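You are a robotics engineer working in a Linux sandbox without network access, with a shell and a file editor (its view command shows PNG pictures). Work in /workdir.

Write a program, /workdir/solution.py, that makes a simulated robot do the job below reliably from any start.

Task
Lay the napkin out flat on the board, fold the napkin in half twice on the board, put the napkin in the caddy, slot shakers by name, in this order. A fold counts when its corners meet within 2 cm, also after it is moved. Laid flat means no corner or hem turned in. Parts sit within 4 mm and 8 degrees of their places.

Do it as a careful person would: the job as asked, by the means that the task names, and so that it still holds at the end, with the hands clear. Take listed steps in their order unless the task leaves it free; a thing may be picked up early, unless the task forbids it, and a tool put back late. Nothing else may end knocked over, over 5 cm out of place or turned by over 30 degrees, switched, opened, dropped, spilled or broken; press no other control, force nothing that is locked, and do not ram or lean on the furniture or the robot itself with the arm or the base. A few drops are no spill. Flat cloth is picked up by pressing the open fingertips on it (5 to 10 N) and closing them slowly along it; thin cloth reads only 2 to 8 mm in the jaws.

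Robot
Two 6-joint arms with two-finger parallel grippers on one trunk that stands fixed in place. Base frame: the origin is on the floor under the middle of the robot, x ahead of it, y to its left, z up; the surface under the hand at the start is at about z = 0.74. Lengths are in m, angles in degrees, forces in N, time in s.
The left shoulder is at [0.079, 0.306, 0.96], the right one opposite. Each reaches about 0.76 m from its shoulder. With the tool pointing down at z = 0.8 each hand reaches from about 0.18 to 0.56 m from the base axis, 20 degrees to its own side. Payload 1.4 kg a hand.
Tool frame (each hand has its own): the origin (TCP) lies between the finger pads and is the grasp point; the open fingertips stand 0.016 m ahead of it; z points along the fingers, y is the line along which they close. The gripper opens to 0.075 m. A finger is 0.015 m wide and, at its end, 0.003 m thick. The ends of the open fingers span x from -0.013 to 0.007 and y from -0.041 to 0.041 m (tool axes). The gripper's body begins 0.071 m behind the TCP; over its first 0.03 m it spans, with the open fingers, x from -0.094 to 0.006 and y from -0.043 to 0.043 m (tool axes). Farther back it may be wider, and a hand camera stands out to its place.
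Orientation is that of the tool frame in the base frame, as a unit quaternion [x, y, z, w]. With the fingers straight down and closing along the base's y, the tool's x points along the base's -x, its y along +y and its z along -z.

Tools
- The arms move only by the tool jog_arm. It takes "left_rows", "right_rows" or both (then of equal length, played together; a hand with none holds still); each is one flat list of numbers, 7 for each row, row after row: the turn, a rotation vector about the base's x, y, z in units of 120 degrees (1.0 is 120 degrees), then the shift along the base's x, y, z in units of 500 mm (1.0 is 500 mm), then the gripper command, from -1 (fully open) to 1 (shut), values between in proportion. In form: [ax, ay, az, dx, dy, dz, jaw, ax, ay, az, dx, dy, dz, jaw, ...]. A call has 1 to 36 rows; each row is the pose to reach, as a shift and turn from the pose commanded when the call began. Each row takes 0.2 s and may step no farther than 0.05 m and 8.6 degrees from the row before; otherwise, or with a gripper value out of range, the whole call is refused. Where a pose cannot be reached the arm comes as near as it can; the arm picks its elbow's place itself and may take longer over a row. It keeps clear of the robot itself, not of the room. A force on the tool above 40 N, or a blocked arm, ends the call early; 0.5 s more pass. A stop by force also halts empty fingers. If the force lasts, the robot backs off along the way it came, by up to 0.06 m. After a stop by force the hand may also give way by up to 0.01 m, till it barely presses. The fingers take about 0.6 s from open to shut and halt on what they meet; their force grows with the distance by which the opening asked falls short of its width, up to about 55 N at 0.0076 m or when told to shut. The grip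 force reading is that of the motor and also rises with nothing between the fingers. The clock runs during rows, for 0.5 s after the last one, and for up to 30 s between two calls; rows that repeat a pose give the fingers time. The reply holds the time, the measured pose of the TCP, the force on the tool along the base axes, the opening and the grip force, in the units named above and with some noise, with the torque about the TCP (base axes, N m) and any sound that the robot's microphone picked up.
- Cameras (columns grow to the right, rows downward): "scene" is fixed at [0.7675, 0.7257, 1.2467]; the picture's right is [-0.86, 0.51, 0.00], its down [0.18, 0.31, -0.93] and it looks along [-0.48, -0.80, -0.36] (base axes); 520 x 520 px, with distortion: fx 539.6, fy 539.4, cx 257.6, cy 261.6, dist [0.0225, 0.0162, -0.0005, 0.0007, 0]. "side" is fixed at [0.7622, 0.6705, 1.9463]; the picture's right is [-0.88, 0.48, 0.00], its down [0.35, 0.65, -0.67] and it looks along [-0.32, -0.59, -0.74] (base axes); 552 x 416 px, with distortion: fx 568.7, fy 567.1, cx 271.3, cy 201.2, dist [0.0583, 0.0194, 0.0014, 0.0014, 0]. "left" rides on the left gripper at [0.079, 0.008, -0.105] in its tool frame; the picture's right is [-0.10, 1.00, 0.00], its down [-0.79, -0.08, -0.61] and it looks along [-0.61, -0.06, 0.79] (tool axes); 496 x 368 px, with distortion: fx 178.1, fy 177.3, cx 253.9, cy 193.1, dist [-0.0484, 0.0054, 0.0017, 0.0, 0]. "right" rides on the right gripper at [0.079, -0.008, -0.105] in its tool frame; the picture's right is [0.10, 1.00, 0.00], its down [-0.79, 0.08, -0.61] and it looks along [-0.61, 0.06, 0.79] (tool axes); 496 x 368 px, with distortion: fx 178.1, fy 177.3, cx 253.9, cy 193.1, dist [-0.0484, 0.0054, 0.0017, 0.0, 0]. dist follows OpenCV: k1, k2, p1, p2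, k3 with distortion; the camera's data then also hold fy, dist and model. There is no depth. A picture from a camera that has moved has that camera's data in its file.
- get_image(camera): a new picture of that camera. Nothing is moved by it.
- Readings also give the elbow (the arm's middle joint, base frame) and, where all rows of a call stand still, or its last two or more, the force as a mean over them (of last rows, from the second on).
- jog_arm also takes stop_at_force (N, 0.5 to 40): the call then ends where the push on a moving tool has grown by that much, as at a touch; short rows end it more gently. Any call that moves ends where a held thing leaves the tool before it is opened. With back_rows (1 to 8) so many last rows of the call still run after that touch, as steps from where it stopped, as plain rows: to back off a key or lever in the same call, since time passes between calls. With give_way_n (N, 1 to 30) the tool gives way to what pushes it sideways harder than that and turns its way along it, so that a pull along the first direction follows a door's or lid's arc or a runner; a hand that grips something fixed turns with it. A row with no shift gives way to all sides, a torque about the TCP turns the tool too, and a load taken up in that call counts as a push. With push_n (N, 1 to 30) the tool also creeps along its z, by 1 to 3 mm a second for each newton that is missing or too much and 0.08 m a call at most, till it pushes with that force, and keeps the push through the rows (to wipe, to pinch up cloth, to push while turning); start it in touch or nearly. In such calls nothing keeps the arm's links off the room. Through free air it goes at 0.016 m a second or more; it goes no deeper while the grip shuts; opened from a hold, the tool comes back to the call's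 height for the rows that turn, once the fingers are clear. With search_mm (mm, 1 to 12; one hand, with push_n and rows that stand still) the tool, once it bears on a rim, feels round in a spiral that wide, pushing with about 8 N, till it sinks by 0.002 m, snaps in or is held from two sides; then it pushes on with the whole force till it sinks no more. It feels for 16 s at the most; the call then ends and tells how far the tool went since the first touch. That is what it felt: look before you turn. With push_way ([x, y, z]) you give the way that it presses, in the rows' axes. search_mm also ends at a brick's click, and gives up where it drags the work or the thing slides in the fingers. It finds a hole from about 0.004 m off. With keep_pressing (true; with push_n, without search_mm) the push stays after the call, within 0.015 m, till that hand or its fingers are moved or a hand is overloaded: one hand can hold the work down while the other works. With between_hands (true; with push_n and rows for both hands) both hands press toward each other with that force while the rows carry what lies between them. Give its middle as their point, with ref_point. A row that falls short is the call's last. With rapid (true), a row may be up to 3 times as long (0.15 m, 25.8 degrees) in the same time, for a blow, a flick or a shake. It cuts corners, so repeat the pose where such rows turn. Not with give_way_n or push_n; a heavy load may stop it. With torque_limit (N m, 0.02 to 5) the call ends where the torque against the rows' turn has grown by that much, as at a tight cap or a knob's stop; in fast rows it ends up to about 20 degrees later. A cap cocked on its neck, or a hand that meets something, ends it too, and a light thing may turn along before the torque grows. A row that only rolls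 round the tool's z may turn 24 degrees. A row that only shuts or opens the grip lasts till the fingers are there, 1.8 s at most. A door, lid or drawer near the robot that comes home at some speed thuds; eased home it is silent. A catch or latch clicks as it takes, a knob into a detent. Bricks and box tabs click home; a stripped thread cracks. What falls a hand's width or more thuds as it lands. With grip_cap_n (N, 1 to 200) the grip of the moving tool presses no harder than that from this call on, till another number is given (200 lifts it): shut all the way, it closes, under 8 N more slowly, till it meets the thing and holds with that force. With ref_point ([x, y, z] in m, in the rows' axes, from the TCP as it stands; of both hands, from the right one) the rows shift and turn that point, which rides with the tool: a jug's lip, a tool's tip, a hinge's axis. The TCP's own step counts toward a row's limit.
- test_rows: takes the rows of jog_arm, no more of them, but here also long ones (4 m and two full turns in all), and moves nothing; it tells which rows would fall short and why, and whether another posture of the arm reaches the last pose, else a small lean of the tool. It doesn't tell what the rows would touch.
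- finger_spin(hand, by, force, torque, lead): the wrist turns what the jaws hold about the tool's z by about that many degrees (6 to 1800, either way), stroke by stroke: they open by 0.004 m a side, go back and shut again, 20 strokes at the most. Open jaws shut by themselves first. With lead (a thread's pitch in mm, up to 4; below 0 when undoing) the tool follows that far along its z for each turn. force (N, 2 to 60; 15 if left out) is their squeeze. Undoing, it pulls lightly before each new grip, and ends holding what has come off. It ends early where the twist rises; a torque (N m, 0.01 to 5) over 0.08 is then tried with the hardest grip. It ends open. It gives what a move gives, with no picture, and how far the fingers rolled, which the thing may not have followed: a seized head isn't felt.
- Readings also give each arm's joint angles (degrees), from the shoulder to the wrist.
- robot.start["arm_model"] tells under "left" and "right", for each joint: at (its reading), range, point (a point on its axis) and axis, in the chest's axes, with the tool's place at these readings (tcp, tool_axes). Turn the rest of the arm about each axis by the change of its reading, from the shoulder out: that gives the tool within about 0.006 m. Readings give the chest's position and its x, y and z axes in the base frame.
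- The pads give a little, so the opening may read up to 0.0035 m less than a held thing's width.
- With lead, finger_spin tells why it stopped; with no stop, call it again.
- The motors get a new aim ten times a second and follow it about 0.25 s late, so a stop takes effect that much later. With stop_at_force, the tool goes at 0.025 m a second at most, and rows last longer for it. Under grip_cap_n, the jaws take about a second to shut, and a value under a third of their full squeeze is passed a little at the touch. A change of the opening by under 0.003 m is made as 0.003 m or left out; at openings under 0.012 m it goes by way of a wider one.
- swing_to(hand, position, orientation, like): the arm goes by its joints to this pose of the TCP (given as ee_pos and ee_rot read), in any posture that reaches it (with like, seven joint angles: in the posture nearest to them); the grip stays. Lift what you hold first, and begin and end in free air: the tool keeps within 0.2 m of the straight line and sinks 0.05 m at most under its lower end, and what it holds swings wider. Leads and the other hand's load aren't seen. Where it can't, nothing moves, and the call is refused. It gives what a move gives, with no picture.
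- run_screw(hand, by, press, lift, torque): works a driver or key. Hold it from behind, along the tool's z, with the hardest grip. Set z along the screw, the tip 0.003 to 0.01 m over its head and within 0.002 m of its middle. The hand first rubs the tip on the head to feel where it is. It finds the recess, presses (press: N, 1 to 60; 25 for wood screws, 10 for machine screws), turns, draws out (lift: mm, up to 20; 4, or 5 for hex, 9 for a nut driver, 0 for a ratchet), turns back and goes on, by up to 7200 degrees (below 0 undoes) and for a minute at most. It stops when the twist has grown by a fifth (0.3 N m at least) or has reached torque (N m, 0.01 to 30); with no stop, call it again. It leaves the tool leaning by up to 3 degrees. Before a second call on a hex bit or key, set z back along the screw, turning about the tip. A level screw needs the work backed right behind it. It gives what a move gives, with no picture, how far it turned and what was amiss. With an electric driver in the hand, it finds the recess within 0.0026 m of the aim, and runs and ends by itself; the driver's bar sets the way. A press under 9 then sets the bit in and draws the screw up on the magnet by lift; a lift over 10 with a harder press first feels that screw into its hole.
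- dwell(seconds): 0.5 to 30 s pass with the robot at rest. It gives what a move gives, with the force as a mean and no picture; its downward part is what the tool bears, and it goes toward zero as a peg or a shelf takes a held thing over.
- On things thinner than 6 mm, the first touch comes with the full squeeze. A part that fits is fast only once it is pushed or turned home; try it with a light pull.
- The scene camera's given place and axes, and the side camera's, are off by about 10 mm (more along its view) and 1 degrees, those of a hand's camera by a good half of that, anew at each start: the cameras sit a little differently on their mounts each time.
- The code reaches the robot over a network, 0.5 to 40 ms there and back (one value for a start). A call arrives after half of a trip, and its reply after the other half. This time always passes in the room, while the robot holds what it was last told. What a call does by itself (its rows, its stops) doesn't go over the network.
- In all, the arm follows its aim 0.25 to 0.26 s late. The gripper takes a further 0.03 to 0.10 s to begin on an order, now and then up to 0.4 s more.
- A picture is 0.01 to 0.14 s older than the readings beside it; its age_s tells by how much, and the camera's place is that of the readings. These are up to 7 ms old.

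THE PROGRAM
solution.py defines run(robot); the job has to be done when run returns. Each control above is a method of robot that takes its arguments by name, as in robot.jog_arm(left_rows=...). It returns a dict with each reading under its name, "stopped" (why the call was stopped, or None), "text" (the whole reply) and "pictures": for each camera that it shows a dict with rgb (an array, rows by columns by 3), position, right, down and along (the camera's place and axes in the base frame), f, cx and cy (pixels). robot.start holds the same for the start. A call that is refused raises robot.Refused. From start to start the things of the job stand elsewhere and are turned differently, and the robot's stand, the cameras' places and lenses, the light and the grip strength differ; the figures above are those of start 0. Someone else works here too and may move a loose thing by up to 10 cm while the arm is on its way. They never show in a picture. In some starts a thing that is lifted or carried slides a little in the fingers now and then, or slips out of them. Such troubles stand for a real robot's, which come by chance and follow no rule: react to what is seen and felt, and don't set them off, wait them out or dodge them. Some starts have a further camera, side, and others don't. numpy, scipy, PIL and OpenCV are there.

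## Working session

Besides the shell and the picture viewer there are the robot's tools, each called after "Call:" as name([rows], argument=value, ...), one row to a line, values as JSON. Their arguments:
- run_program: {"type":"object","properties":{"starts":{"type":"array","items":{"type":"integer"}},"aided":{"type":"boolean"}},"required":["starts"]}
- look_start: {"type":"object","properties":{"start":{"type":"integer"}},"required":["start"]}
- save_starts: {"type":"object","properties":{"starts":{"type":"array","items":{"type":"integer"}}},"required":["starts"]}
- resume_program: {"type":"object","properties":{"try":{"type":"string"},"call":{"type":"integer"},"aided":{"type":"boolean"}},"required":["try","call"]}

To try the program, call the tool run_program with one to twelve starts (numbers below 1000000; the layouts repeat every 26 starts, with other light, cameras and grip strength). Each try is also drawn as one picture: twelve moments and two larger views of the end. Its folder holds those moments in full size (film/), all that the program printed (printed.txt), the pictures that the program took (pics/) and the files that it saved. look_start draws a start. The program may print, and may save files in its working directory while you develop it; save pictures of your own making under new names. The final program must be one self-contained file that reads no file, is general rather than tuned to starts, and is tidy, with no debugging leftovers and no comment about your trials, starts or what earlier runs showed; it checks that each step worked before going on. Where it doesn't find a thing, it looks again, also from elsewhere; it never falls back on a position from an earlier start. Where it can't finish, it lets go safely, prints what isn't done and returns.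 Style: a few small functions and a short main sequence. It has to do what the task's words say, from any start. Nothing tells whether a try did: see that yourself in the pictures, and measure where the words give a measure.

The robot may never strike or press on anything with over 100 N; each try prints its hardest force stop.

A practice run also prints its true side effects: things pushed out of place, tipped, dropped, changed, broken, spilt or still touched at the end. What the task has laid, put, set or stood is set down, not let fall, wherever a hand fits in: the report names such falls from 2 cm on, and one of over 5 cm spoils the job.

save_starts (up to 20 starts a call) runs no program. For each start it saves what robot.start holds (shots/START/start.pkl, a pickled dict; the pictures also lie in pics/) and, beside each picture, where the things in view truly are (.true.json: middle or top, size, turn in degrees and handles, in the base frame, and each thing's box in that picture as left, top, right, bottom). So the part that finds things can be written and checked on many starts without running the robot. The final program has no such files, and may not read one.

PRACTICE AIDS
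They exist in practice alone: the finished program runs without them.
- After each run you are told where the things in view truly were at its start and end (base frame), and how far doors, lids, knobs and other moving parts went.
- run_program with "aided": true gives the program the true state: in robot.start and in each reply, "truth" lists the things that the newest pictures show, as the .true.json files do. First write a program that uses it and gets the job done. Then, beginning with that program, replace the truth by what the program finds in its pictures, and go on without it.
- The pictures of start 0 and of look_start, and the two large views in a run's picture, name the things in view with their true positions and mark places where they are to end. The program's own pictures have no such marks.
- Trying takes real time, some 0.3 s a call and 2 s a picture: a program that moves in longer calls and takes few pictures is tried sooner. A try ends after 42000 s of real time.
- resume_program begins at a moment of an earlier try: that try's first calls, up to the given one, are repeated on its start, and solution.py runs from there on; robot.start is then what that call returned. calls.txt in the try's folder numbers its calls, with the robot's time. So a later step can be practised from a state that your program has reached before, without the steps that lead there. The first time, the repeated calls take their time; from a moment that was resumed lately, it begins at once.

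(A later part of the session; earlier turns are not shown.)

```bash
cd /workdir; cmp solution.py tmp/plain133.py && echo same; python3 - <<'P'
import numpy as np
E={10006:[[0.38,-0.366,0.747],[0.39,-0.377,0.754],[0.385,-0.374,0.761],[0.385,-0.374,0.748]],
10007:[[0.327,-0.521,0.747],[0.327,-0.528,0.761],[0.319,-0.523,0.754],[0.33,-0.53,0.748]],
10008:[[0.427,-0.302,0.747],[0.421,-0.303,0.754],[0.429,-0.298,0.748],[0.417,-0.307,0.748]],
10009:[[0.385,-0.324,0.747],[0.393,-0.332,0.765],[0.385,-0.331,0.767],[0.386,-0.327,0.749]],
10010:[[0.359,-0.466,0.747],[0.365,-0.475,0.757],[0.352,-0.475,0.761],[0.363,-0.478,0.748]],
10011:[[0.449,-0.278,0.747],[0.459,-0.28,0.764],[0.455,-0.276,0.758],[0.462,-0.28,0.747]]}
for s,C in E.items():
    C=np.array(C); D=C[:,None]-C[None]
    print(s,'3d %.1f'%(1000*np.linalg.norm(D,axis=2).max()),'2d %.1f'%(1000*np.linalg.norm(D[...,:2],axis=2).max()))
P
cat parts/80_shakers.py
```

```text
same
10006 3d 16.9 2d 14.9
10007 3d 15.7 2d 13.0
10008 3d 15.0 2d 15.0
10009 3d 21.3 2d 11.3
10010 3d 18.1 2d 13.0
10011 3d 19.8 2d 13.2


# ---------------------------------------------------------------- handling the shakers

GRIP_DEPTH = 0.012                                 # how far below its top a shaker is held
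SHAKER_GRIP = 35
CARRY_Z = 0.9
# Where a shaker is tried in its slot, ahead of the hand and to its left, till it sinks in.
TRIALS = np.array([[1, 0, 0], [5, 0, 0], [-3, 0, 0], [1, 3.5, 0], [1, -3.5, 0]]) / 1000


def grip_poses(rig, hand, top, tilt, offsets):
    """Those poses for holding a standing shaker that the hand can take; `offsets` turn it from facing straight out."""
    poses = (tool_pose(top - GRIP_DEPTH * UP, rig.bearing(hand, top) + offset, tilt, held=np.zeros(3)) for offset in offsets)
    return [T for T in poses if all(rig.reaches(hand, shifted(T, z * UP)) for z in (0.04, 0)) and rig.allows(hand, T)]


def least_tilt(rig, hand, tops, most=54):
    """The least tilt with which the hand can hold a shaker at all these places; close to its base it leans inward."""
    distances = [rig.distance(hand, top) for top in tops]
    if min(distances) < 0.215:
        tilts, offsets = range(0, -31, -6), (0, 105, -105)
    else:
        tilts, offsets = range(3 * max(int((max(distances) - 0.52) / 0.012), 0), most + 1, 3), (0,)
    return next((tilt for tilt in tilts if all(grip_poses(rig, hand, top, tilt, offsets) for top in tops)), None)


def roomiest_grip(rig, hand, top, tilt, neighbours):
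    """The pose for holding a shaker that keeps the fingers off its neighbours, or None."""
    def room(T):
        fingers = apply(T, [[-0.004, -0.032, 0], [-0.004, 0.032, 0]])
        return min([0.036] + [np.linalg.norm((finger - beside)[:2]) for finger in fingers for beside in neighbours])
    return max(grip_poses(rig, hand, top, tilt, sorted(range(-105, 106, 15), key=abs)), key=room, default=None)


def holds_shaker(rig, hand):
    return 0.03 < rig.gap(hand) < 0.04


def clamp(rig, hand):
    """Shuts the hand; returns whether it holds a shaker, and takes it away again if not."""
    rig.grip({hand: 0.0}, grip_cap_n=SHAKER_GRIP)
    rig.grip({hand: 0.0}, rows=3)
    if not holds_shaker(rig, hand):
        release(rig, hand, 0.058)
    return holds_shaker(rig, hand)


def release(rig, hand, opening=0.044):
    rig.loads.pop(hand, None)
    rig.grip({hand: opening})
    rig.grip({hand: opening}, rows=2)
    rig.rise([hand], CLEAR_Z, 0.08)


def note_load(rig, hand, shaker):
    """Notes where the held shaker is in the hand; the jaws have centred it between them."""
    top = apply(np.linalg.inv(rig.tool(hand)), shaker.top) * [1, 0, 1]
    axis = unit(shaker.axis @ rig.tool(hand)[:3, :3] * [1, 0, 1])
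    ring = [SHAKER_RADIUS * (np.cos(a) * LEFT + np.sin(a) * np.cross(axis, LEFT)) for a in np.arange(8) * np.pi / 4]
    rig.loads[hand], rig.handled = np.r_[top - SHAKER_HEIGHT * axis + ring, top + ring], shaker.names[0]


def take_standing(rig, hand, shaker, target):
    """Looks closely at a standing shaker and grips it; returns it with its name, or None if it is not in the hand."""
    above = shifted(target, 0.055 * UP)
    aside = 0.08 * above[:3, 1] * np.sign(above[:3, 1] @ (AHEAD / 2 - shaker.top))
    rig.openings[hand] = 0.058
    rig.travel({hand: shifted(above, aside + 0.02 * UP)})
    views = [rig.look(hand)]
    rig.go({hand: above})
    views.append(rig.look(hand))
    top = cap_by_parallax(views, shaker.top)
    if top is None:
        return None
    names = names_for(views, top, shaker.names)[:1]
    top += (rig.tool(hand) - views[1].tool)[:3, 3]
    target = shifted(target, top - shaker.top)
    if rig.go({hand: shifted(target, 0.035 * UP)}, 0.1) or rig.go({hand: target}, 0.08):
        return None
    rig.settle({hand: target}, 0.001)
    shaker = Shaker(top, UP, names)
    if not clamp(rig, hand):
        return None
    note_load(rig, hand, shaker)
    return shaker


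def take_lying(rig, hand, shaker, target):
    """Lets the open fingers down on both sides of a lying shaker and shuts them; returns whether it is in the hand."""
    above = {hand: shifted(target, 0.04 * UP)}
    rig.openings[hand] = 0.06
    if rig.travel(above):
        return False
    rig.settle(above, 0.002)
    rig.grip({hand: 0.06}, rows=16, **pressing(3)); probe_shaker(rig, hand, "down")
    if not clamp(rig, hand):
        return False
    note_load(rig, hand, shaker); probe_shaker(rig, hand, "clamped")
    return True


def held_foot(rig, hand, tool):
    return apply(tool, rig.loads[hand][:8].mean(0))


def carry(rig, hand, target, height):
    """Carries the held shaker to this pose but for a little height; returns whether it got there."""
    if not holds_shaker(rig, hand) or rig.rise([hand], CARRY_Z):
        return False
    return not (rig.travel({hand: shifted(target, (height + 0.02) * UP)}, CARRY_Z) or
                rig.go({hand: shifted(target, height * UP)}, 0.08)) and holds_shaker(rig, hand)


def set_down(rig, hand, target):
    """Puts the held shaker on the board; returns whether it stayed in the hand so far."""
    for _ in range(3):
        if carry(rig, hand, target, 0.01):
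            break
    held = holds_shaker(rig, hand); probe_shaker(rig, hand, "over")
    if held:
        rig.grip({hand: 0.0}, rows=8, **pressing(3))
    release(rig, hand); probe_shaker(rig, hand, "set")
    return held


def centre_over(rig, hand, foot):
    """Steers the held shaker over this point of the caddy by sight, only ever downward; returns whether nothing stopped it."""
    for step, height in enumerate((0.04, 0.034, 0.031, 0.031, 0.031, 0.031)):
        seen = held_foot(rig, hand, rig.look(hand).tool)
        miss = apply(rig.world.frame("caddy"), foot + height * UP) - seen; aligned(rig, hand, miss)
        if step >= 2 and np.linalg.norm(miss[:2]) < 0.0011:
            break
        gain = 0.9 if np.linalg.norm(miss[:2]) > 0.004 else 0.65
        if rig.go({hand: [shifted(rig.tool(hand), np.r_[gain * miss[:2], 0.8 * min(miss[2], 0)])] * 3}, 0.05):
            return False
    return True


def insert(rig, hand, target, foot):
    """Brings the held shaker over its slot and lets it sink in; returns whether it is seated."""
    def height():
        return held_foot(rig, hand, rig.tool(hand))[2] - TABLE_Z - foot[2]

    if not carry(rig, hand, target, 0.05):
        return False
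    for trial in TRIALS @ yawed(heading_of(-target[:3, 0])).T:
        if not centre_over(rig, hand, foot + trial):
            break
        rig.grip({hand: 0.0}, rows=13, **pressing(4)); pressed(rig, hand, height())
        if 0.005 < height() < 0.019:
            rig.grip({hand: 0.0}, rows=8, **pressing(5)); pressed(rig, hand, height())
        if height() < 0.011:
            return holds_shaker(rig, hand)
        rig.go({hand: shifted(rig.tool(hand), 0.022 * UP)}, 0.08)
    return False


def relay_top(rig):
    """The place on the board where one hand leaves a shaker for the other."""
    return onto_board(rig, (0.38, 0), 0.06) + SHAKER_HEIGHT * UP


def plan_grip(rig, top, goal, neighbours):
    """The hand, tilt and pose for taking a standing shaker to its slot, or else to the board."""
    most = 54 if not neighbours and all_on_board(rig, [at_height(top, BOARD_Z)], 0) else 27
    plans = [(hand, place, most) for place, nearest in ((goal, goal), (relay_top(rig), top))
             for hand in sorted(HANDS, key=lambda hand: rig.distance(hand, nearest))]
    for hand, place, most in plans + [(rig.nearer(top), relay_top(rig), 54)]:
        tilt = least_tilt(rig, hand, [top, place], most)
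        target = None if tilt is None else roomiest_grip(rig, hand, top, tilt, neighbours)
        if target is not None and rig.have_room(rig.ways({hand: target})):
            return hand, tilt, target
        if target is not None: log("  no room", hand, tilt)
    return None, None, None


def move_standing(rig, shaker, neighbours, slots):
    """Takes a standing shaker to its slot, or to the board if no hand reaches both; returns it as it is left."""
    hand, tilt, grip = plan_grip(rig, shaker.top, slot_top(rig, slots[shaker.names[0]]), neighbours)
    shaker = hand and take_standing(rig, hand, shaker, grip); taken(rig, hand, tilt, shaker and shaker.names[0])
    if not shaker:
        return None
    foot, grip = slots[shaker.names[0]], rig.tool(hand)
    goal = slot_top(rig, foot)
    target = roomiest_grip(rig, hand, goal, tilt, [goal + 0.049 * LEFT, goal - 0.049 * LEFT])
    if target is not None and insert(rig, hand, target, foot):
        release(rig, hand)
        return shaker._replace(top=slot_top(rig, foot))
    target = roomiest_grip(rig, hand, relay_top(rig), tilt, neighbours)
    if target is not None:
        shaker, grip = shaker._replace(top=relay_top(rig)), target
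    return shaker if set_down(rig, hand, grip) else None


def uprighting(rig, shaker):
    """The hand that can stand up a shaker lying on the board, with its poses for gripping it and for setting it down."""
    held = at_height(shaker.top - 0.018 * shaker.axis, BOARD_Z)
    grip = tool_pose(held + SHAKER_RADIUS * UP, heading_of(shaker.axis), -35, held=np.zeros(3))
    low_parts = [held - 0.03 * shaker.axis, held, held + 0.1 * shaker.axis]
    if all_on_board(rig, low_parts, 0.015) and low_parts[2][0] > 0.26:
        for hand in sorted(HANDS, key=lambda hand: rig.distance(hand, held)):
            if all(rig.reaches(hand, shifted(grip, z * UP)) for z in (0, 0.05)):
                target = roomiest_grip(rig, hand, relay_top(rig) - 0.006 * UP, 55, [])
                if target is not None:
                    return hand, grip, target
    return None


def lay_ready(rig, shaker):
    """Takes a lying shaker to the board and lays it so that a hand can stand it up; returns it as it is left."""
    middle = middle_of(shaker)
    hand = rig.nearer(middle)
    bearing = rig.bearing(hand, middle)
    grip = rig.eased(hand, tool_pose(middle, bearing + wrap(heading_of(shaker.axis) - bearing, 180), held=np.zeros(3)))
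    for y in (0, -0.06, 0.06):
        place = onto_board(rig, onto_board(rig, (0.37, 0), 0.08) + y * LEFT, 0.08) + SHAKER_RADIUS * UP
        for heading in range(-165, 181, 15):
            laid = shaker._replace(top=place + SHAKER_HEIGHT / 2 * direction(heading), axis=direction(heading))
            target = pose(place, yawed(heading - heading_of(shaker.axis))) @ shifted(grip, -middle)
            if abs(wrap(heading_of(-target[:3, 0]) - rig.bearing(hand, place))) < 105 and all(
                    uprighting(rig, laid._replace(axis=direction(heading + play))) for play in (-10, 10)):
                target = rig.eased(hand, target); log("lay", hand, y, heading, round(np.degrees(np.arccos(-target[2, 2]))))
                return laid if take_lying(rig, hand, shaker, grip) and set_down(rig, hand, target) else None
    return None


def move_lying(rig, shaker):
    """Stands a lying shaker up, or lays it ready for that; returns it as it is left."""
    shaker = see_lying(rig, shaker)
    plan = shaker and uprighting(rig, shaker)
    if not plan:
        return shaker and lay_ready(rig, shaker)
    hand, grip, target = plan; log("upright", hand)
    stood = take_lying(rig, hand, shaker, grip) and set_down(rig, hand, target)
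    return Shaker(relay_top(rig), UP, shaker.names) if stood else None


def bring_home(rig, shaker, neighbours, slots):
    """Moves a shaker on till it is in its slot; returns its name, or None if it went astray."""
    for _ in range(6):
        shaker = move_standing(rig, shaker, neighbours, slots) if shaker.axis[2] else move_lying(rig, shaker)
        if not shaker:
            break
        if np.linalg.norm(shaker.top - slot_top(rig, slots[shaker.names[0]])) < 0.01:
            return shaker.names[0]
        neighbours = []
    return None


def slot_shakers(rig):
    slots, waiting, astray = read_labels(rig), list(NAMES), []
    for _ in range(7):
        found, astray = find_shakers(rig, slots, waiting, astray), []; log("found", [(mm(s.top), s.axis[2]) for s in found])
        for k, shaker in enumerate(found):
            shaker = shaker._replace(names=[name for name in shaker.names if name in waiting])
            name = shaker.names and bring_home(rig, shaker, [beside.top for beside in found[k + 1:]], slots)
            waiting = [other for other in waiting if other != name]
            if not name:
                astray = [at_height(min(map(rig.tip, HANDS), key=UP.dot), BOARD_Z)]; log("astray", mm(astray[0]))
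                if all_on_board(rig, astray, -0.02):
                    break
        if not found or not waiting:
            waiting = unslotted(rig, slots); log("unslotted", waiting)
            if not found or not waiting:
                break
    if waiting:
        raise Unfinished("not in their slots: " + ", ".join(waiting))
```

```bash
cd /workdir; cat parts/70_shaker_sight.py; cat runs/133_start10011/printed.txt; ls runs/133_start10011/pics | tail -90 | tr '\n' ' '
```

```text
# ---------------------------------------------------------------- seeing the shakers

SHAKER_RADIUS, SHAKER_HEIGHT = 0.018, 0.076
CAP_HEIGHTS = TABLE_Z + SHAKER_HEIGHT + np.array([0, 0.01, BOARD_SIZE[2]])      # on the table, the stand, the board
SLOT_FEET = np.array([[0.136, y, 0.006] for y in np.linspace(0.098, -0.098, 5)])    # in the caddy's frame
NAME_TONES = {"cheese": (0.1, 0.6), "chili": (0.45, 0.03), "basil": (-0.25, 0.25), "garlic": (0, 0), "fennel": (-0.17, -0.27)}
NAMES = list(NAME_TONES)
Shaker = namedtuple("Shaker", "top axis names")    # the middle of its cap, the way from foot to cap, the names it may have


def name_misfits(view, points):
    """How far the colour at these points is from that of each name."""
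    rgb, seen = view.colours(points)
    if seen.mean() < 0.5:
        return np.zeros(len(NAMES))
    return np.linalg.norm(np.array(list(NAME_TONES.values())) - np.median(tones(rgb[seen])[1:], axis=1), axis=1)


def body_misfits(view, top):
    """The same for the label of a standing shaker; a view from straight above counts for nothing."""
    eye = view.place - top
    points = [top + SHAKER_RADIUS * direction(heading_of(eye) + angle) - depth * UP
              for angle in range(-40, 41, 20) for depth in np.linspace(0.022, 0.048, 9)]
    return name_misfits(view, np.array(points)) * np.clip(np.linalg.norm(unit(eye)[:2]) - 0.2, 0, 0.3)


def names_for(views, top, names):
    """These names, the likeliest for a standing shaker first."""
    return sorted(names, key=dict(zip(NAMES, sum(body_misfits(view, top) for view in views))).get)


def edge_field(light, step):
    """The direction of edges, as complex numbers of the doubled angle and of a size up to one."""
    slope = [ndimage.gaussian_filter(light, 0.0008 / step, order=order) / step for order in ((1, 0), (0, 1))]
    slope = slope[0] + 1j * slope[1]
    return slope ** 2 / (np.abs(slope) ** 2 + 30 ** 2)


def match_edges(field, pattern):
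    pattern = pattern / np.abs(pattern).sum()
    return cv2.filter2D(field.real, -1, pattern.real) + cv2.filter2D(field.imag, -1, pattern.imag)


def cap_scores(view, grid, z):
    """How much each place looks like a cap: up to one for its seven holes, and up to one for its rim."""
    rgb, seen = grid.picture(view, z)
    light = np.log(rgb.mean(-1) + 8)
    spoke = Grid((0, 0), (0.04, 0.04), grid.step).xy @ [1, 1j]
    rim = match_edges(edge_field(light, grid.step), np.exp(2j * np.angle(spoke) - ((np.abs(spoke) - 0.0155) / 0.0014) ** 2))
    dots = ndimage.gaussian_filter(light, 0.0022 / grid.step) - ndimage.gaussian_filter(light, 0.0008 / grid.step)
    face, holes = np.abs(spoke) < 0.0125, 0
    for angle in range(0, 60, 6):
        places = np.r_[0, 0.0084 * np.exp(1j * np.radians(angle + np.arange(0, 360, 60)))]
        pattern = np.exp(-(np.abs(spoke[..., None] - places) / 0.0021) ** 2).sum(-1)
        pattern = face * (pattern - pattern[face].mean())
        holes = np.maximum(holes, cv2.filter2D(dots, -1, pattern / np.linalg.norm(pattern)))
    return seen * (rim + holes / np.sqrt(cv2.filter2D(dots ** 2, -1, 1.0 * face) + 1e-3))


def cap_near(view, top, least):
    """The cap that a view shows close to this point, taken to be at the point's height."""
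    grid = Grid(top, (0.1, 0.1), 0.0005)
    score = cap_scores(view, grid, top[2]) * (np.linalg.norm(grid.xy - top[:2], axis=-1) < 0.025)
    return at_height(grid.peak(score), top[2]) if score.max() > least else None


def caps_around(views, middle):
    """The rough places of all caps that these views show around a point."""
    grid, z, tops = Grid(middle, (0.6, 0.5), 0.001), CAP_HEIGHTS[1], []
    score = np.max([cap_scores(view, grid, z) for view in views], axis=0)
    while score.max() > 1.05:
        tops.append(at_height(grid.peak(score), z))
        score[np.linalg.norm(grid.xy - tops[-1][:2], axis=-1) < 0.03] = 0
    return tops


def cap_by_parallax(views, near):
    """The exact place of a cap from two views: its height is the one at which both agree."""
    pairs = [[cap_near(view, at_height(near, z), 0.7) for view in views] for z in CAP_HEIGHTS]
    fits = [(np.linalg.norm(first - second), second) for first, second in pairs if first is not None and second is not None]
    apart, top = min(fits, key=lambda fit: fit[0], default=(np.inf, None))
    return top if apart < 0.006 else None


def likeness(rgb, name):
    """How well each colour fits the body of this shaker, up to one: that may be deeper than its label's, and white is bright."""
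    value, *tone = tones(rgb)
    tone, own = np.dstack(tone), np.array(NAME_TONES[name])
    depth = np.clip(tone @ own / (own @ own + 1e-9), 0.9, 2.5)[..., None]
    fit = np.exp(-((tone - depth * own) ** 2).sum(-1) / 0.14 ** 2)
    return fit if own.any() else fit * np.minimum(value / np.percentile(value + 1, 80), 1) ** 2


def lying_scores(view, points, name):
    """How much each of these points, 2 mm apart, looks like the middle of this shaker lying along the first axis."""
    def mean(image, size, offset):
        return np.roll(ndimage.uniform_filter(image, size), np.negative(offset), (0, 1))

    rgb, seen = view.colours(points)
    light, alike = np.log(rgb + 8), likeness(rgb, name) * seen
    along, across = ((ndimage.gaussian_filter(light, (0.7, 0.7, 0), order=order) ** 2).mean(-1) for order in ((1, 0, 0), (0, 1, 0)))
    edges = (across - along) / (across + along + 0.025 ** 2) * ndimage.binary_erosion(seen, iterations=3)
    sides, ends = ndimage.maximum_filter(edges, (1, 3)), ndimage.maximum_filter(-edges, (5, 1))
    metal = np.exp(-np.sum(np.square(tones(rgb)[1:]), axis=0) / 0.3 ** 2) * np.minimum(np.sqrt(across) / 0.1, 1) * (1 - 0.8 * alike)
    terms = [mean(alike, (27, 13), (-4, 0))] + [mean(sides, (33, 1), (0, k)) for k in (-10, 10)] + \
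            [mean(ends, (1, 11), (k, 0)) for k in (-20, 20)] + [mean(metal, (5, 19), (16, 0))]
    return np.prod(np.maximum(terms, 1e-3) ** np.array([2, 1, 1, 0.5, 0.5, 1])[:, None, None], axis=0) ** (1 / 6)


def best_lying(views, middle, reach, name, step, avoided=()):
    """The shaker of this name as these views show it lying near a point, away from the avoided ones; or None."""
    grid, best, found = Grid((0, 0), (2 * reach + 0.1,) * 2, 0.002), 0.55, None
    for heading in np.arange(0, 360, step):
        points = apply(pose(middle, yawed(heading)), np.dstack([grid.xy, np.zeros(grid.shape)]))
        score = np.max([lying_scores(view, points, name) for view in views], axis=0) * (np.linalg.norm(grid.xy, axis=-1) < reach)
        for point in avoided:
            score[np.linalg.norm((points - point)[..., :2], axis=-1) < 0.08] = 0
        if score.max() > best:
            best, axis = score.max(), direction(heading)
            found = Shaker(points[np.unravel_index(score.argmax(), grid.shape)] + SHAKER_HEIGHT / 2 * axis, axis, [name])
    log("  lying", name, "%.2f" % best, found and (mm(middle_of(found)), round(heading_of(found.axis))))
    return found


def middle_of(shaker):
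    return shaker.top - SHAKER_HEIGHT / 2 * shaker.axis


def is_on_board(rig, shaker):
    return all_on_board(rig, [at_height(middle_of(shaker), BOARD_Z)], -0.01)


def see_lying(rig, shaker):
    """A lying shaker as a close look from above shows it."""
    middle = at_height(middle_of(shaker), (BOARD_Z if is_on_board(rig, shaker) else TABLE_Z + 0.005) + SHAKER_RADIUS)
    hand = rig.nearer(middle)
    rig.openings[hand] = 0.0
    return best_lying([rig.look_at(hand, middle, 0.91, rig.bearing(hand, middle))], middle, 0.07, shaker.names[0], 6)


def slot_top(rig, foot):
    return apply(rig.world.frame("caddy"), foot + SHAKER_HEIGHT * UP)


def look_at_slots(rig):
    middle = apply(rig.world.frame("caddy"), SLOT_FEET[2] + 0.04 * UP)
    hand = rig.nearer(middle)
    rig.openings[hand] = 0.0
    return [rig.look_at(hand, middle + y * LEFT, 0.94, rig.bearing(hand, middle) / 2) for y in (0.04, -0.04)]


def read_labels(rig):
    """The foot of each name's slot, in the caddy's frame."""
    views, label = look_at_slots(rig), np.array([[x, y, 0.024] for x in (-0.042, -0.037, -0.032) for y in np.linspace(-0.018, 0.018, 13)])
    misfits = np.array([sum(name_misfits(view, apply(rig.world.frame("caddy"), foot + label)) for view in views) for foot in SLOT_FEET])
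    if not misfits.any(1).all():
        raise Unfinished("the labels of the slots cannot be read")
    return {NAMES[name]: SLOT_FEET[slot] for slot, name in zip(*linear_sum_assignment(misfits))}


def unslotted(rig, slots):
    """The names whose shakers are not seen standing in their slots."""
    views = look_at_slots(rig)

    def is_slotted(name, top):
        caps = [cap_near(view, top, 0.7) for view in views]
        return any(cap is not None and np.linalg.norm(cap - top) < 0.008 for cap in caps) and names_for(views, top, NAMES)[0] == name
    return [name for name, foot in slots.items() if not is_slotted(name, slot_top(rig, foot))]


def search_views(rig, first):
    """Pairs of views of one part of the table after another, beginning with these."""
    board, caddy = board_top(rig)[:3, 3], rig.world.frame("caddy")[:3, 3]
    away = unit((board - caddy) * LEFT)
    for middle in (*first, board + 0.32 * away, board, board + 0.5 * away, caddy, caddy - 0.25 * away):
        hand = rig.nearer(middle)
        rig.openings[hand] = 0.0
        points = [at_height([np.clip(middle[0], 0.36, 0.52) + x, middle[1]], 0.8) for x in (-0.13, 0.1)]
        yield middle, [rig.look_at(hand, point, 0.98, rig.bearing(hand, point) / 2) for point in points]


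def find_shakers(rig, slots, waiting, first):
    """Shakers that are yet to be slotted: those on the board first, then the nearest."""
    for middle, views in search_views(rig, first):
        tops = caps_around(views, middle)
        filled = [slot_top(rig, foot) for name, foot in slots.items() if name not in waiting]
        found = [Shaker(top, UP, names_for(views, top, waiting)) for top in tops
                 if all(np.linalg.norm(top - done) > 0.025 for done in filled)]
        if rig.handled in waiting:                  # the board's colour shines on a label, so it is not read there
            found = [shaker._replace(names=[rig.handled]) if is_on_board(rig, shaker) else shaker for shaker in found]
        if len(found) < len(waiting):
            standing = [shaker.names[0] for shaker in found]
            found += filter(None, [best_lying(views, at_height(middle, BOARD_Z + 0.006), 0.26, name, 20, tops)
                                   for name in waiting if name not in standing])
        if found:
            return sorted(found, key=lambda shaker: (not is_on_board(rig, shaker), rig.distance(rig.nearer(middle), shaker.top)))
    return []
Stopped because not in their slots: basil. Not done: slot the shakers.
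397_left.json 397_left.png 414_right.json 414_right.png 416_right.json 416_right.png 425_right.json 425_right.png 427_right.json 427_right.png 429_right.json 429_right.png 437_left.json 437_left.png 439_left.json 439_left.png 458_right.json 458_right.png 460_right.json 460_right.png 473_left.json 473_left.png 475_left.json 475_left.png 478_right.json 478_right.png 480_right.json 480_right.png 493_right.json 493_right.png 495_right.json 495_right.png 497_right.json 497_right.png 499_right.json 499_right.png 501_right.json 501_right.png 503_right.json 503_right.png 509_left.json 509_left.png 511_left.json 511_left.png 515_left.json 515_left.png 517_left.json 517_left.png 530_left.json 530_left.png 532_left.json 532_left.png 552_right.json 552_right.png 554_right.json 554_right.png 563_right.json 563_right.png 565_right.json 565_right.png 567_right.json 567_right.png 573_left.json 573_left.png 576_left.json 576_left.png 578_left.json 578_left.png 580_left.json 580_left.png 582_right.json 582_right.png 584_right.json 584_right.png 586_left.json 586_left.png 588_left.json 588_left.png 590_right.json 590_right.png 592_right.json 592_right.png 594_right.json 594_right.png 596_right.json 596_right.png 599_right.json 599_right.png 601_right.json 601_right.png 
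```

View /workdir/runs/133_start10011/film.png

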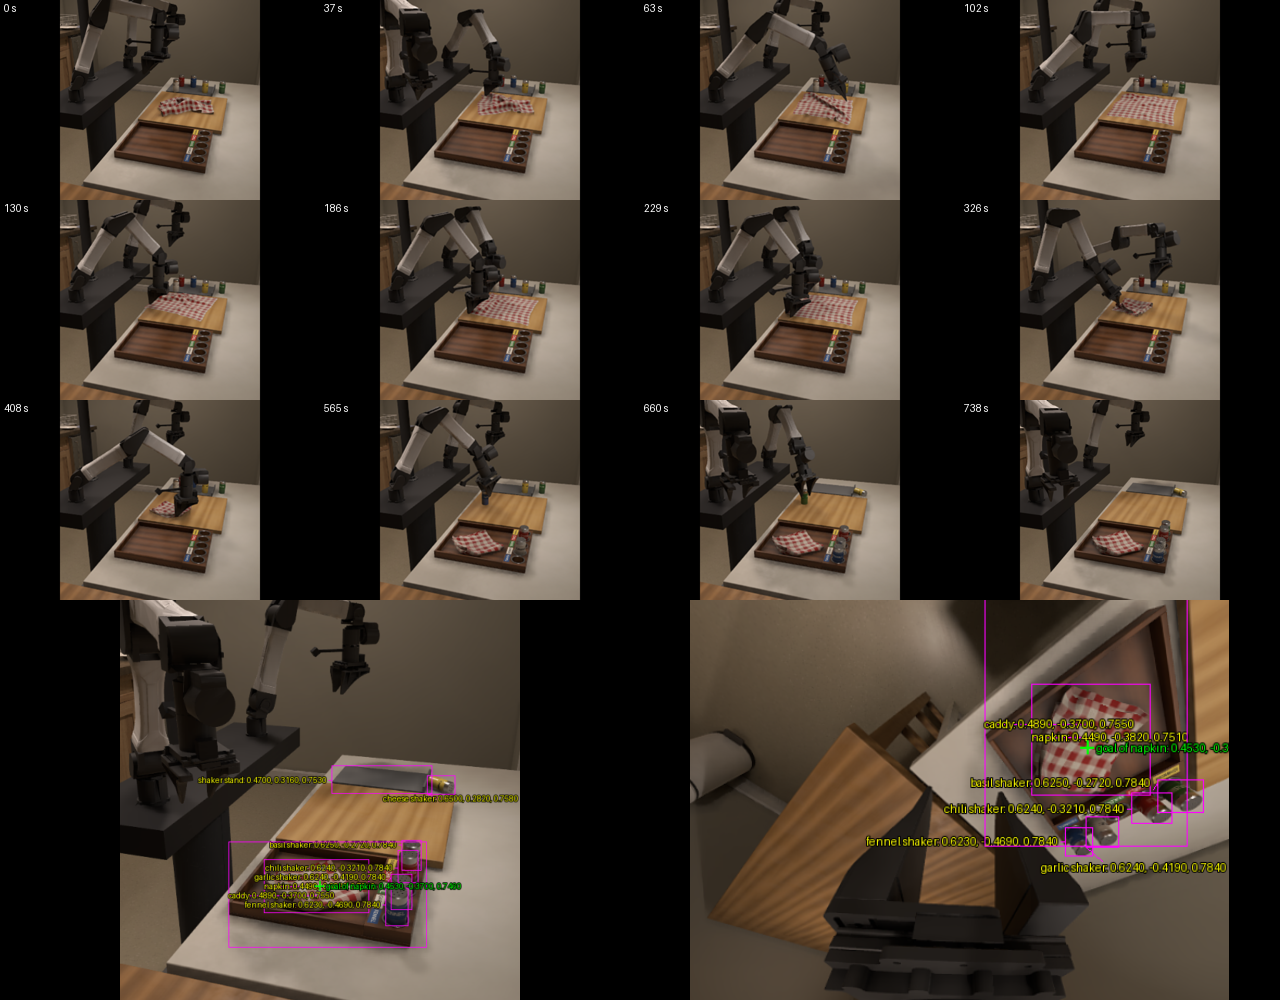

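```bash
cd /workdir; python3 - <<'P'
import cv2, numpy as np, glob
d='runs/133_start10011/pics/'
fs=['437_left','439_left','473_left','475_left','509_left','511_left','515_left','517_left','530_left','532_left','552_right','554_right']
ims=[]
for f in fs:
    im=cv2.resize(cv2.imread(d+f+'.png'),(400,297)); cv2.putText(im,f,(5,20),0,0.6,(255,255,255),2); ims.append(im)
cv2.imwrite('tmp/v.png',np.vstack([np.hstack(ims[k:k+4]) for k in (0,4,8)]))
ims=[]
for s in range(10006,10011):
    im=cv2.imread('runs/133_start%d/film.png'%s); im=cv2.resize(im[600:,640:],(640,400)); cv2.putText(im,str(s),(5,20),0,0.6,(255,255,255),2); ims.append(im)
ims.append(np.zeros_like(ims[0]))
cv2.imwrite('tmp/v2.png',np.vstack([np.hstack(ims[k:k+2]) for k in (0,2,4)]))
for s in range(10006,10012):
    seq=[f.split('/')[-1].split('.')[0] for f in sorted(glob.glob('runs/133_start%d/pics/*.png'%s))]
    out=[];
    for f in seq:
        n,c=f.split('_')[:2]; n=int(n)
        if out and out[-1][0]==c[0] and n-out[-1][2]<=3: out[-1][2]=n; out[-1][3]+=1
        else: out.append([c[0],n,n,1])
    print(s,' '.join('%s%d'%(o[0],o[3]) for o in out[-32:]), '|', open('runs/133_start%d/printed.txt'%s).read().strip())
P
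cmp solution.py runs/133_start10006/solution.py && echo "solution.py is the tried one"; grep -n "open(\|pickle\|truth\|log(\|probe" solution.py | head
```

```text
10006 r2 l1 r1 l1 r1 l1 r1 r1 r3 r1 l2 r2 r1 r2 r3 r3 l2 r2 r4 l2 r2 r3 l2 r2 r3 l2 r2 r6 l2 r2 r3 r2 | 
10007 r2 r2 r2 r2 l1 r1 l1 r1 l1 r1 r1 r3 r1 l2 r2 r1 r2 r3 r3 l2 r2 r6 l2 r2 r6 r2 r3 r2 r5 r2 r3 r2 | 
10008 r1 l1 r1 r1 r3 r1 l2 r3 r1 l2 r2 r1 r2 r3 r3 l4 r2 r5 l2 r2 r6 l2 r2 r6 l2 r2 r6 r9 l2 r2 r6 r2 | 
10009 r2 l1 r1 l1 r1 l1 r1 r1 r3 r1 l2 r2 r1 r2 r3 r3 l4 r2 r3 l2 r2 r3 l2 r2 r6 l2 r2 r4 l2 r2 r6 r2 | 
10010 l1 r1 l1 r1 l1 r1 r1 r3 r1 l1 l1 r1 r1 r1 r2 r3 r3 l2 r2 r3 l2 r2 r3 r2 r3 l2 r2 r6 l2 r2 r3 r2 | 
10011 r1 l1 r1 r1 r3 r1 l2 r2 r1 r2 r3 r3 l4 r2 r6 l2 r2 r3 l2 r2 l2 r2 r6 l2 l2 l2 r2 r3 l4 r2 l2 r6 | Stopped because not in their slots: basil. Not done: slot the shakers.
solution.py is the tried one
160:    logs = np.log(np.maximum(rgb, 0) + 4)
1497:    light = np.log(rgb.mean(-1) + 8)
1550:    light, alike = np.log(rgb + 8), likeness(rgb, name) * seen
```

View /workdir/tmp/v.png

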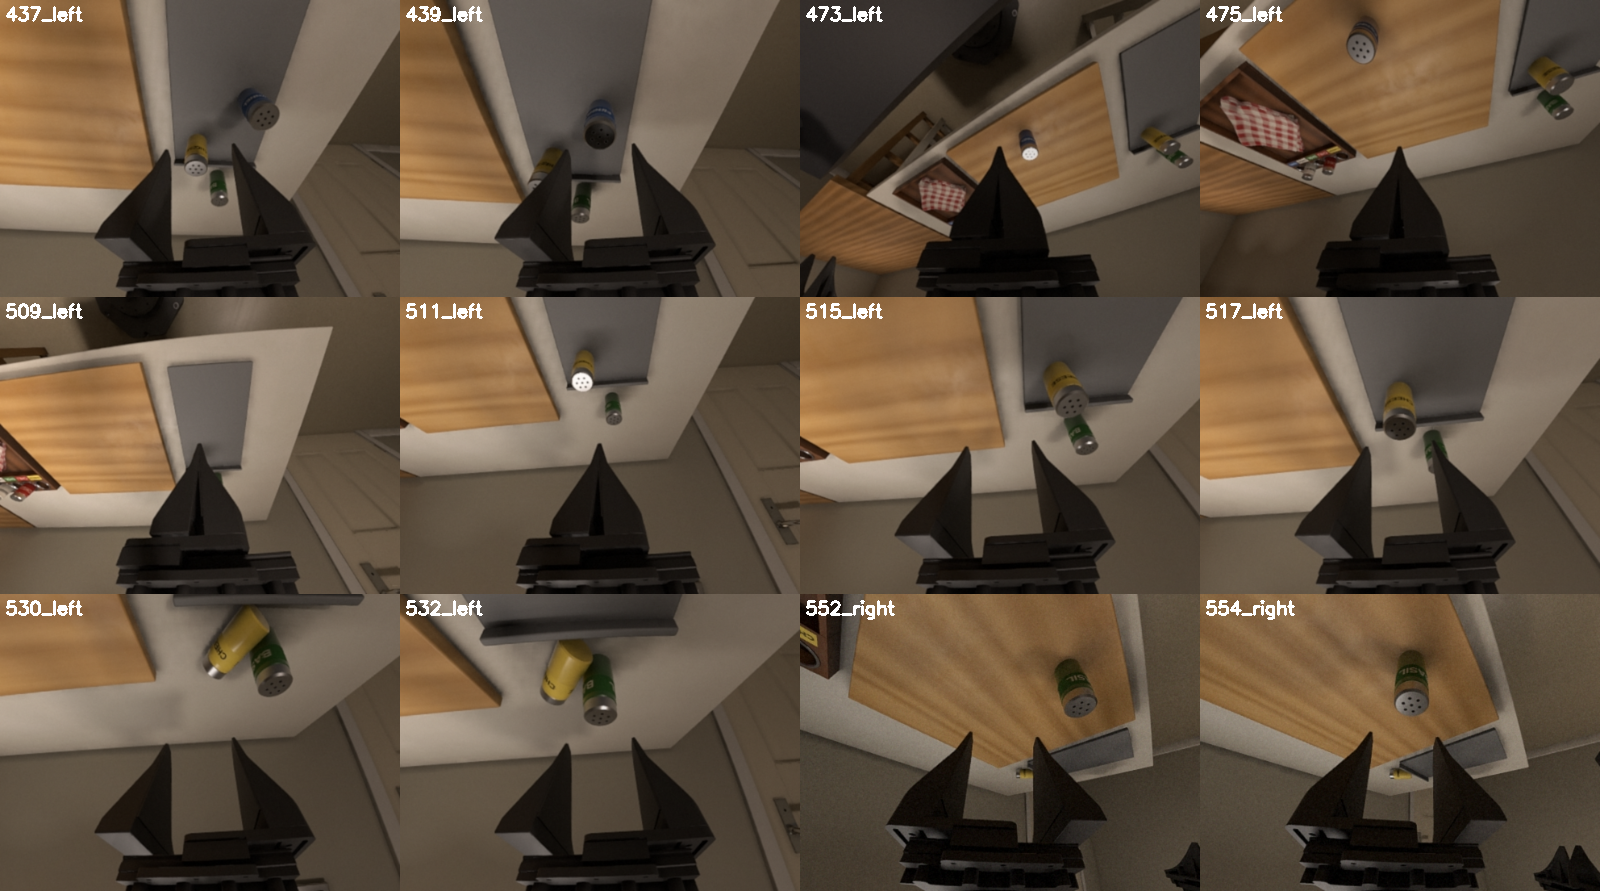

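View /workdir/tmp/v2.png

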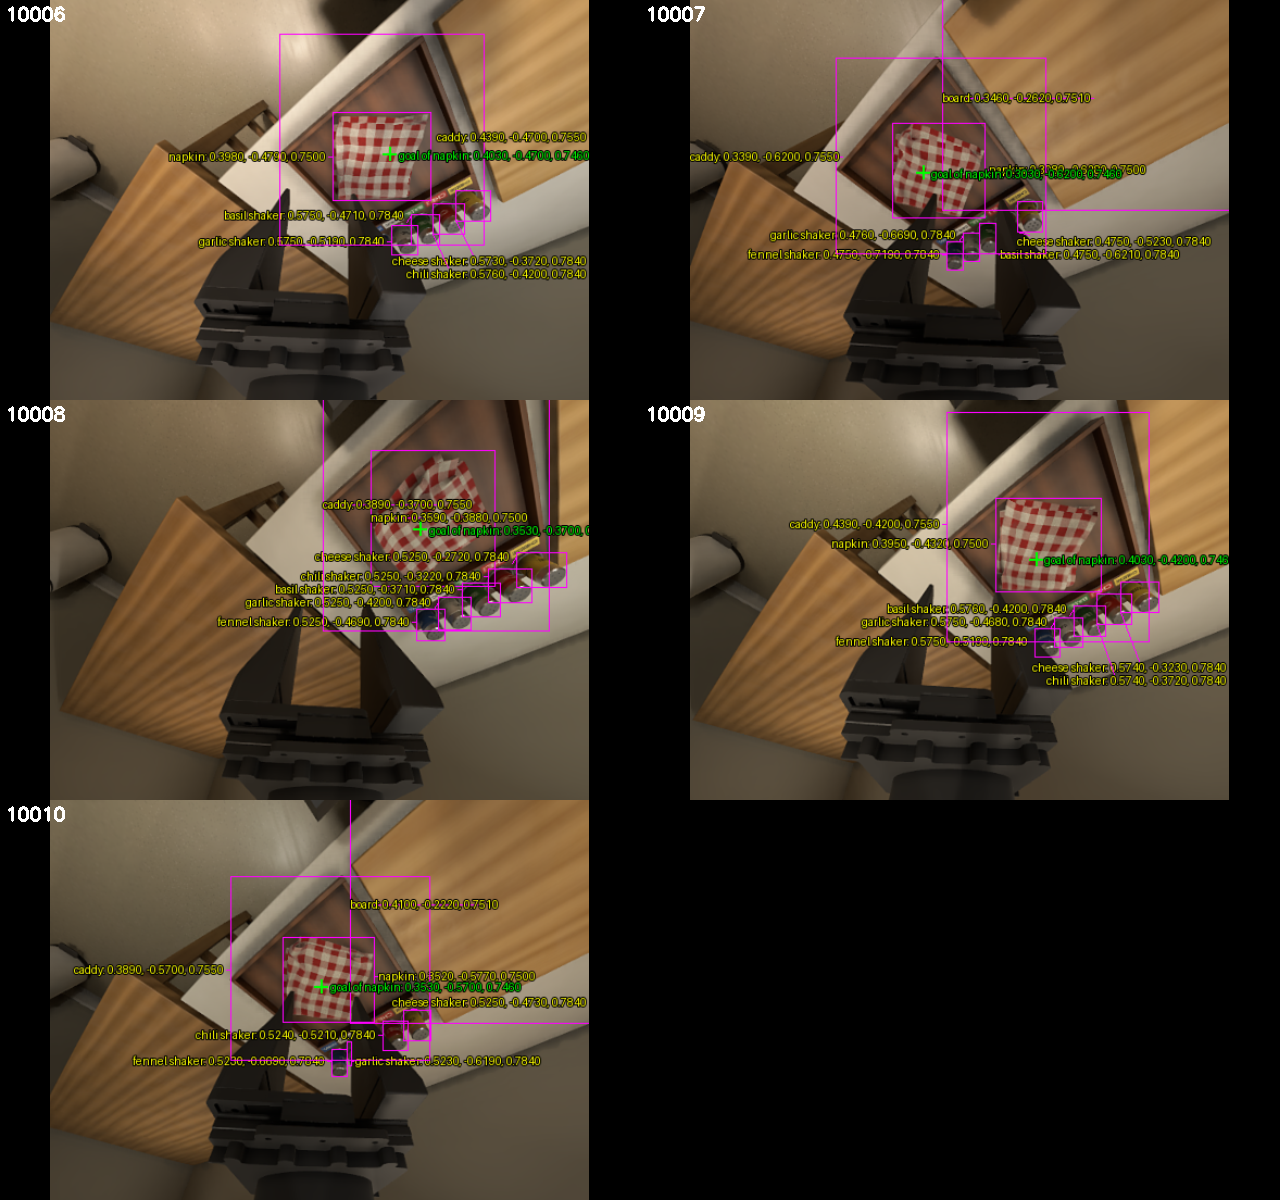

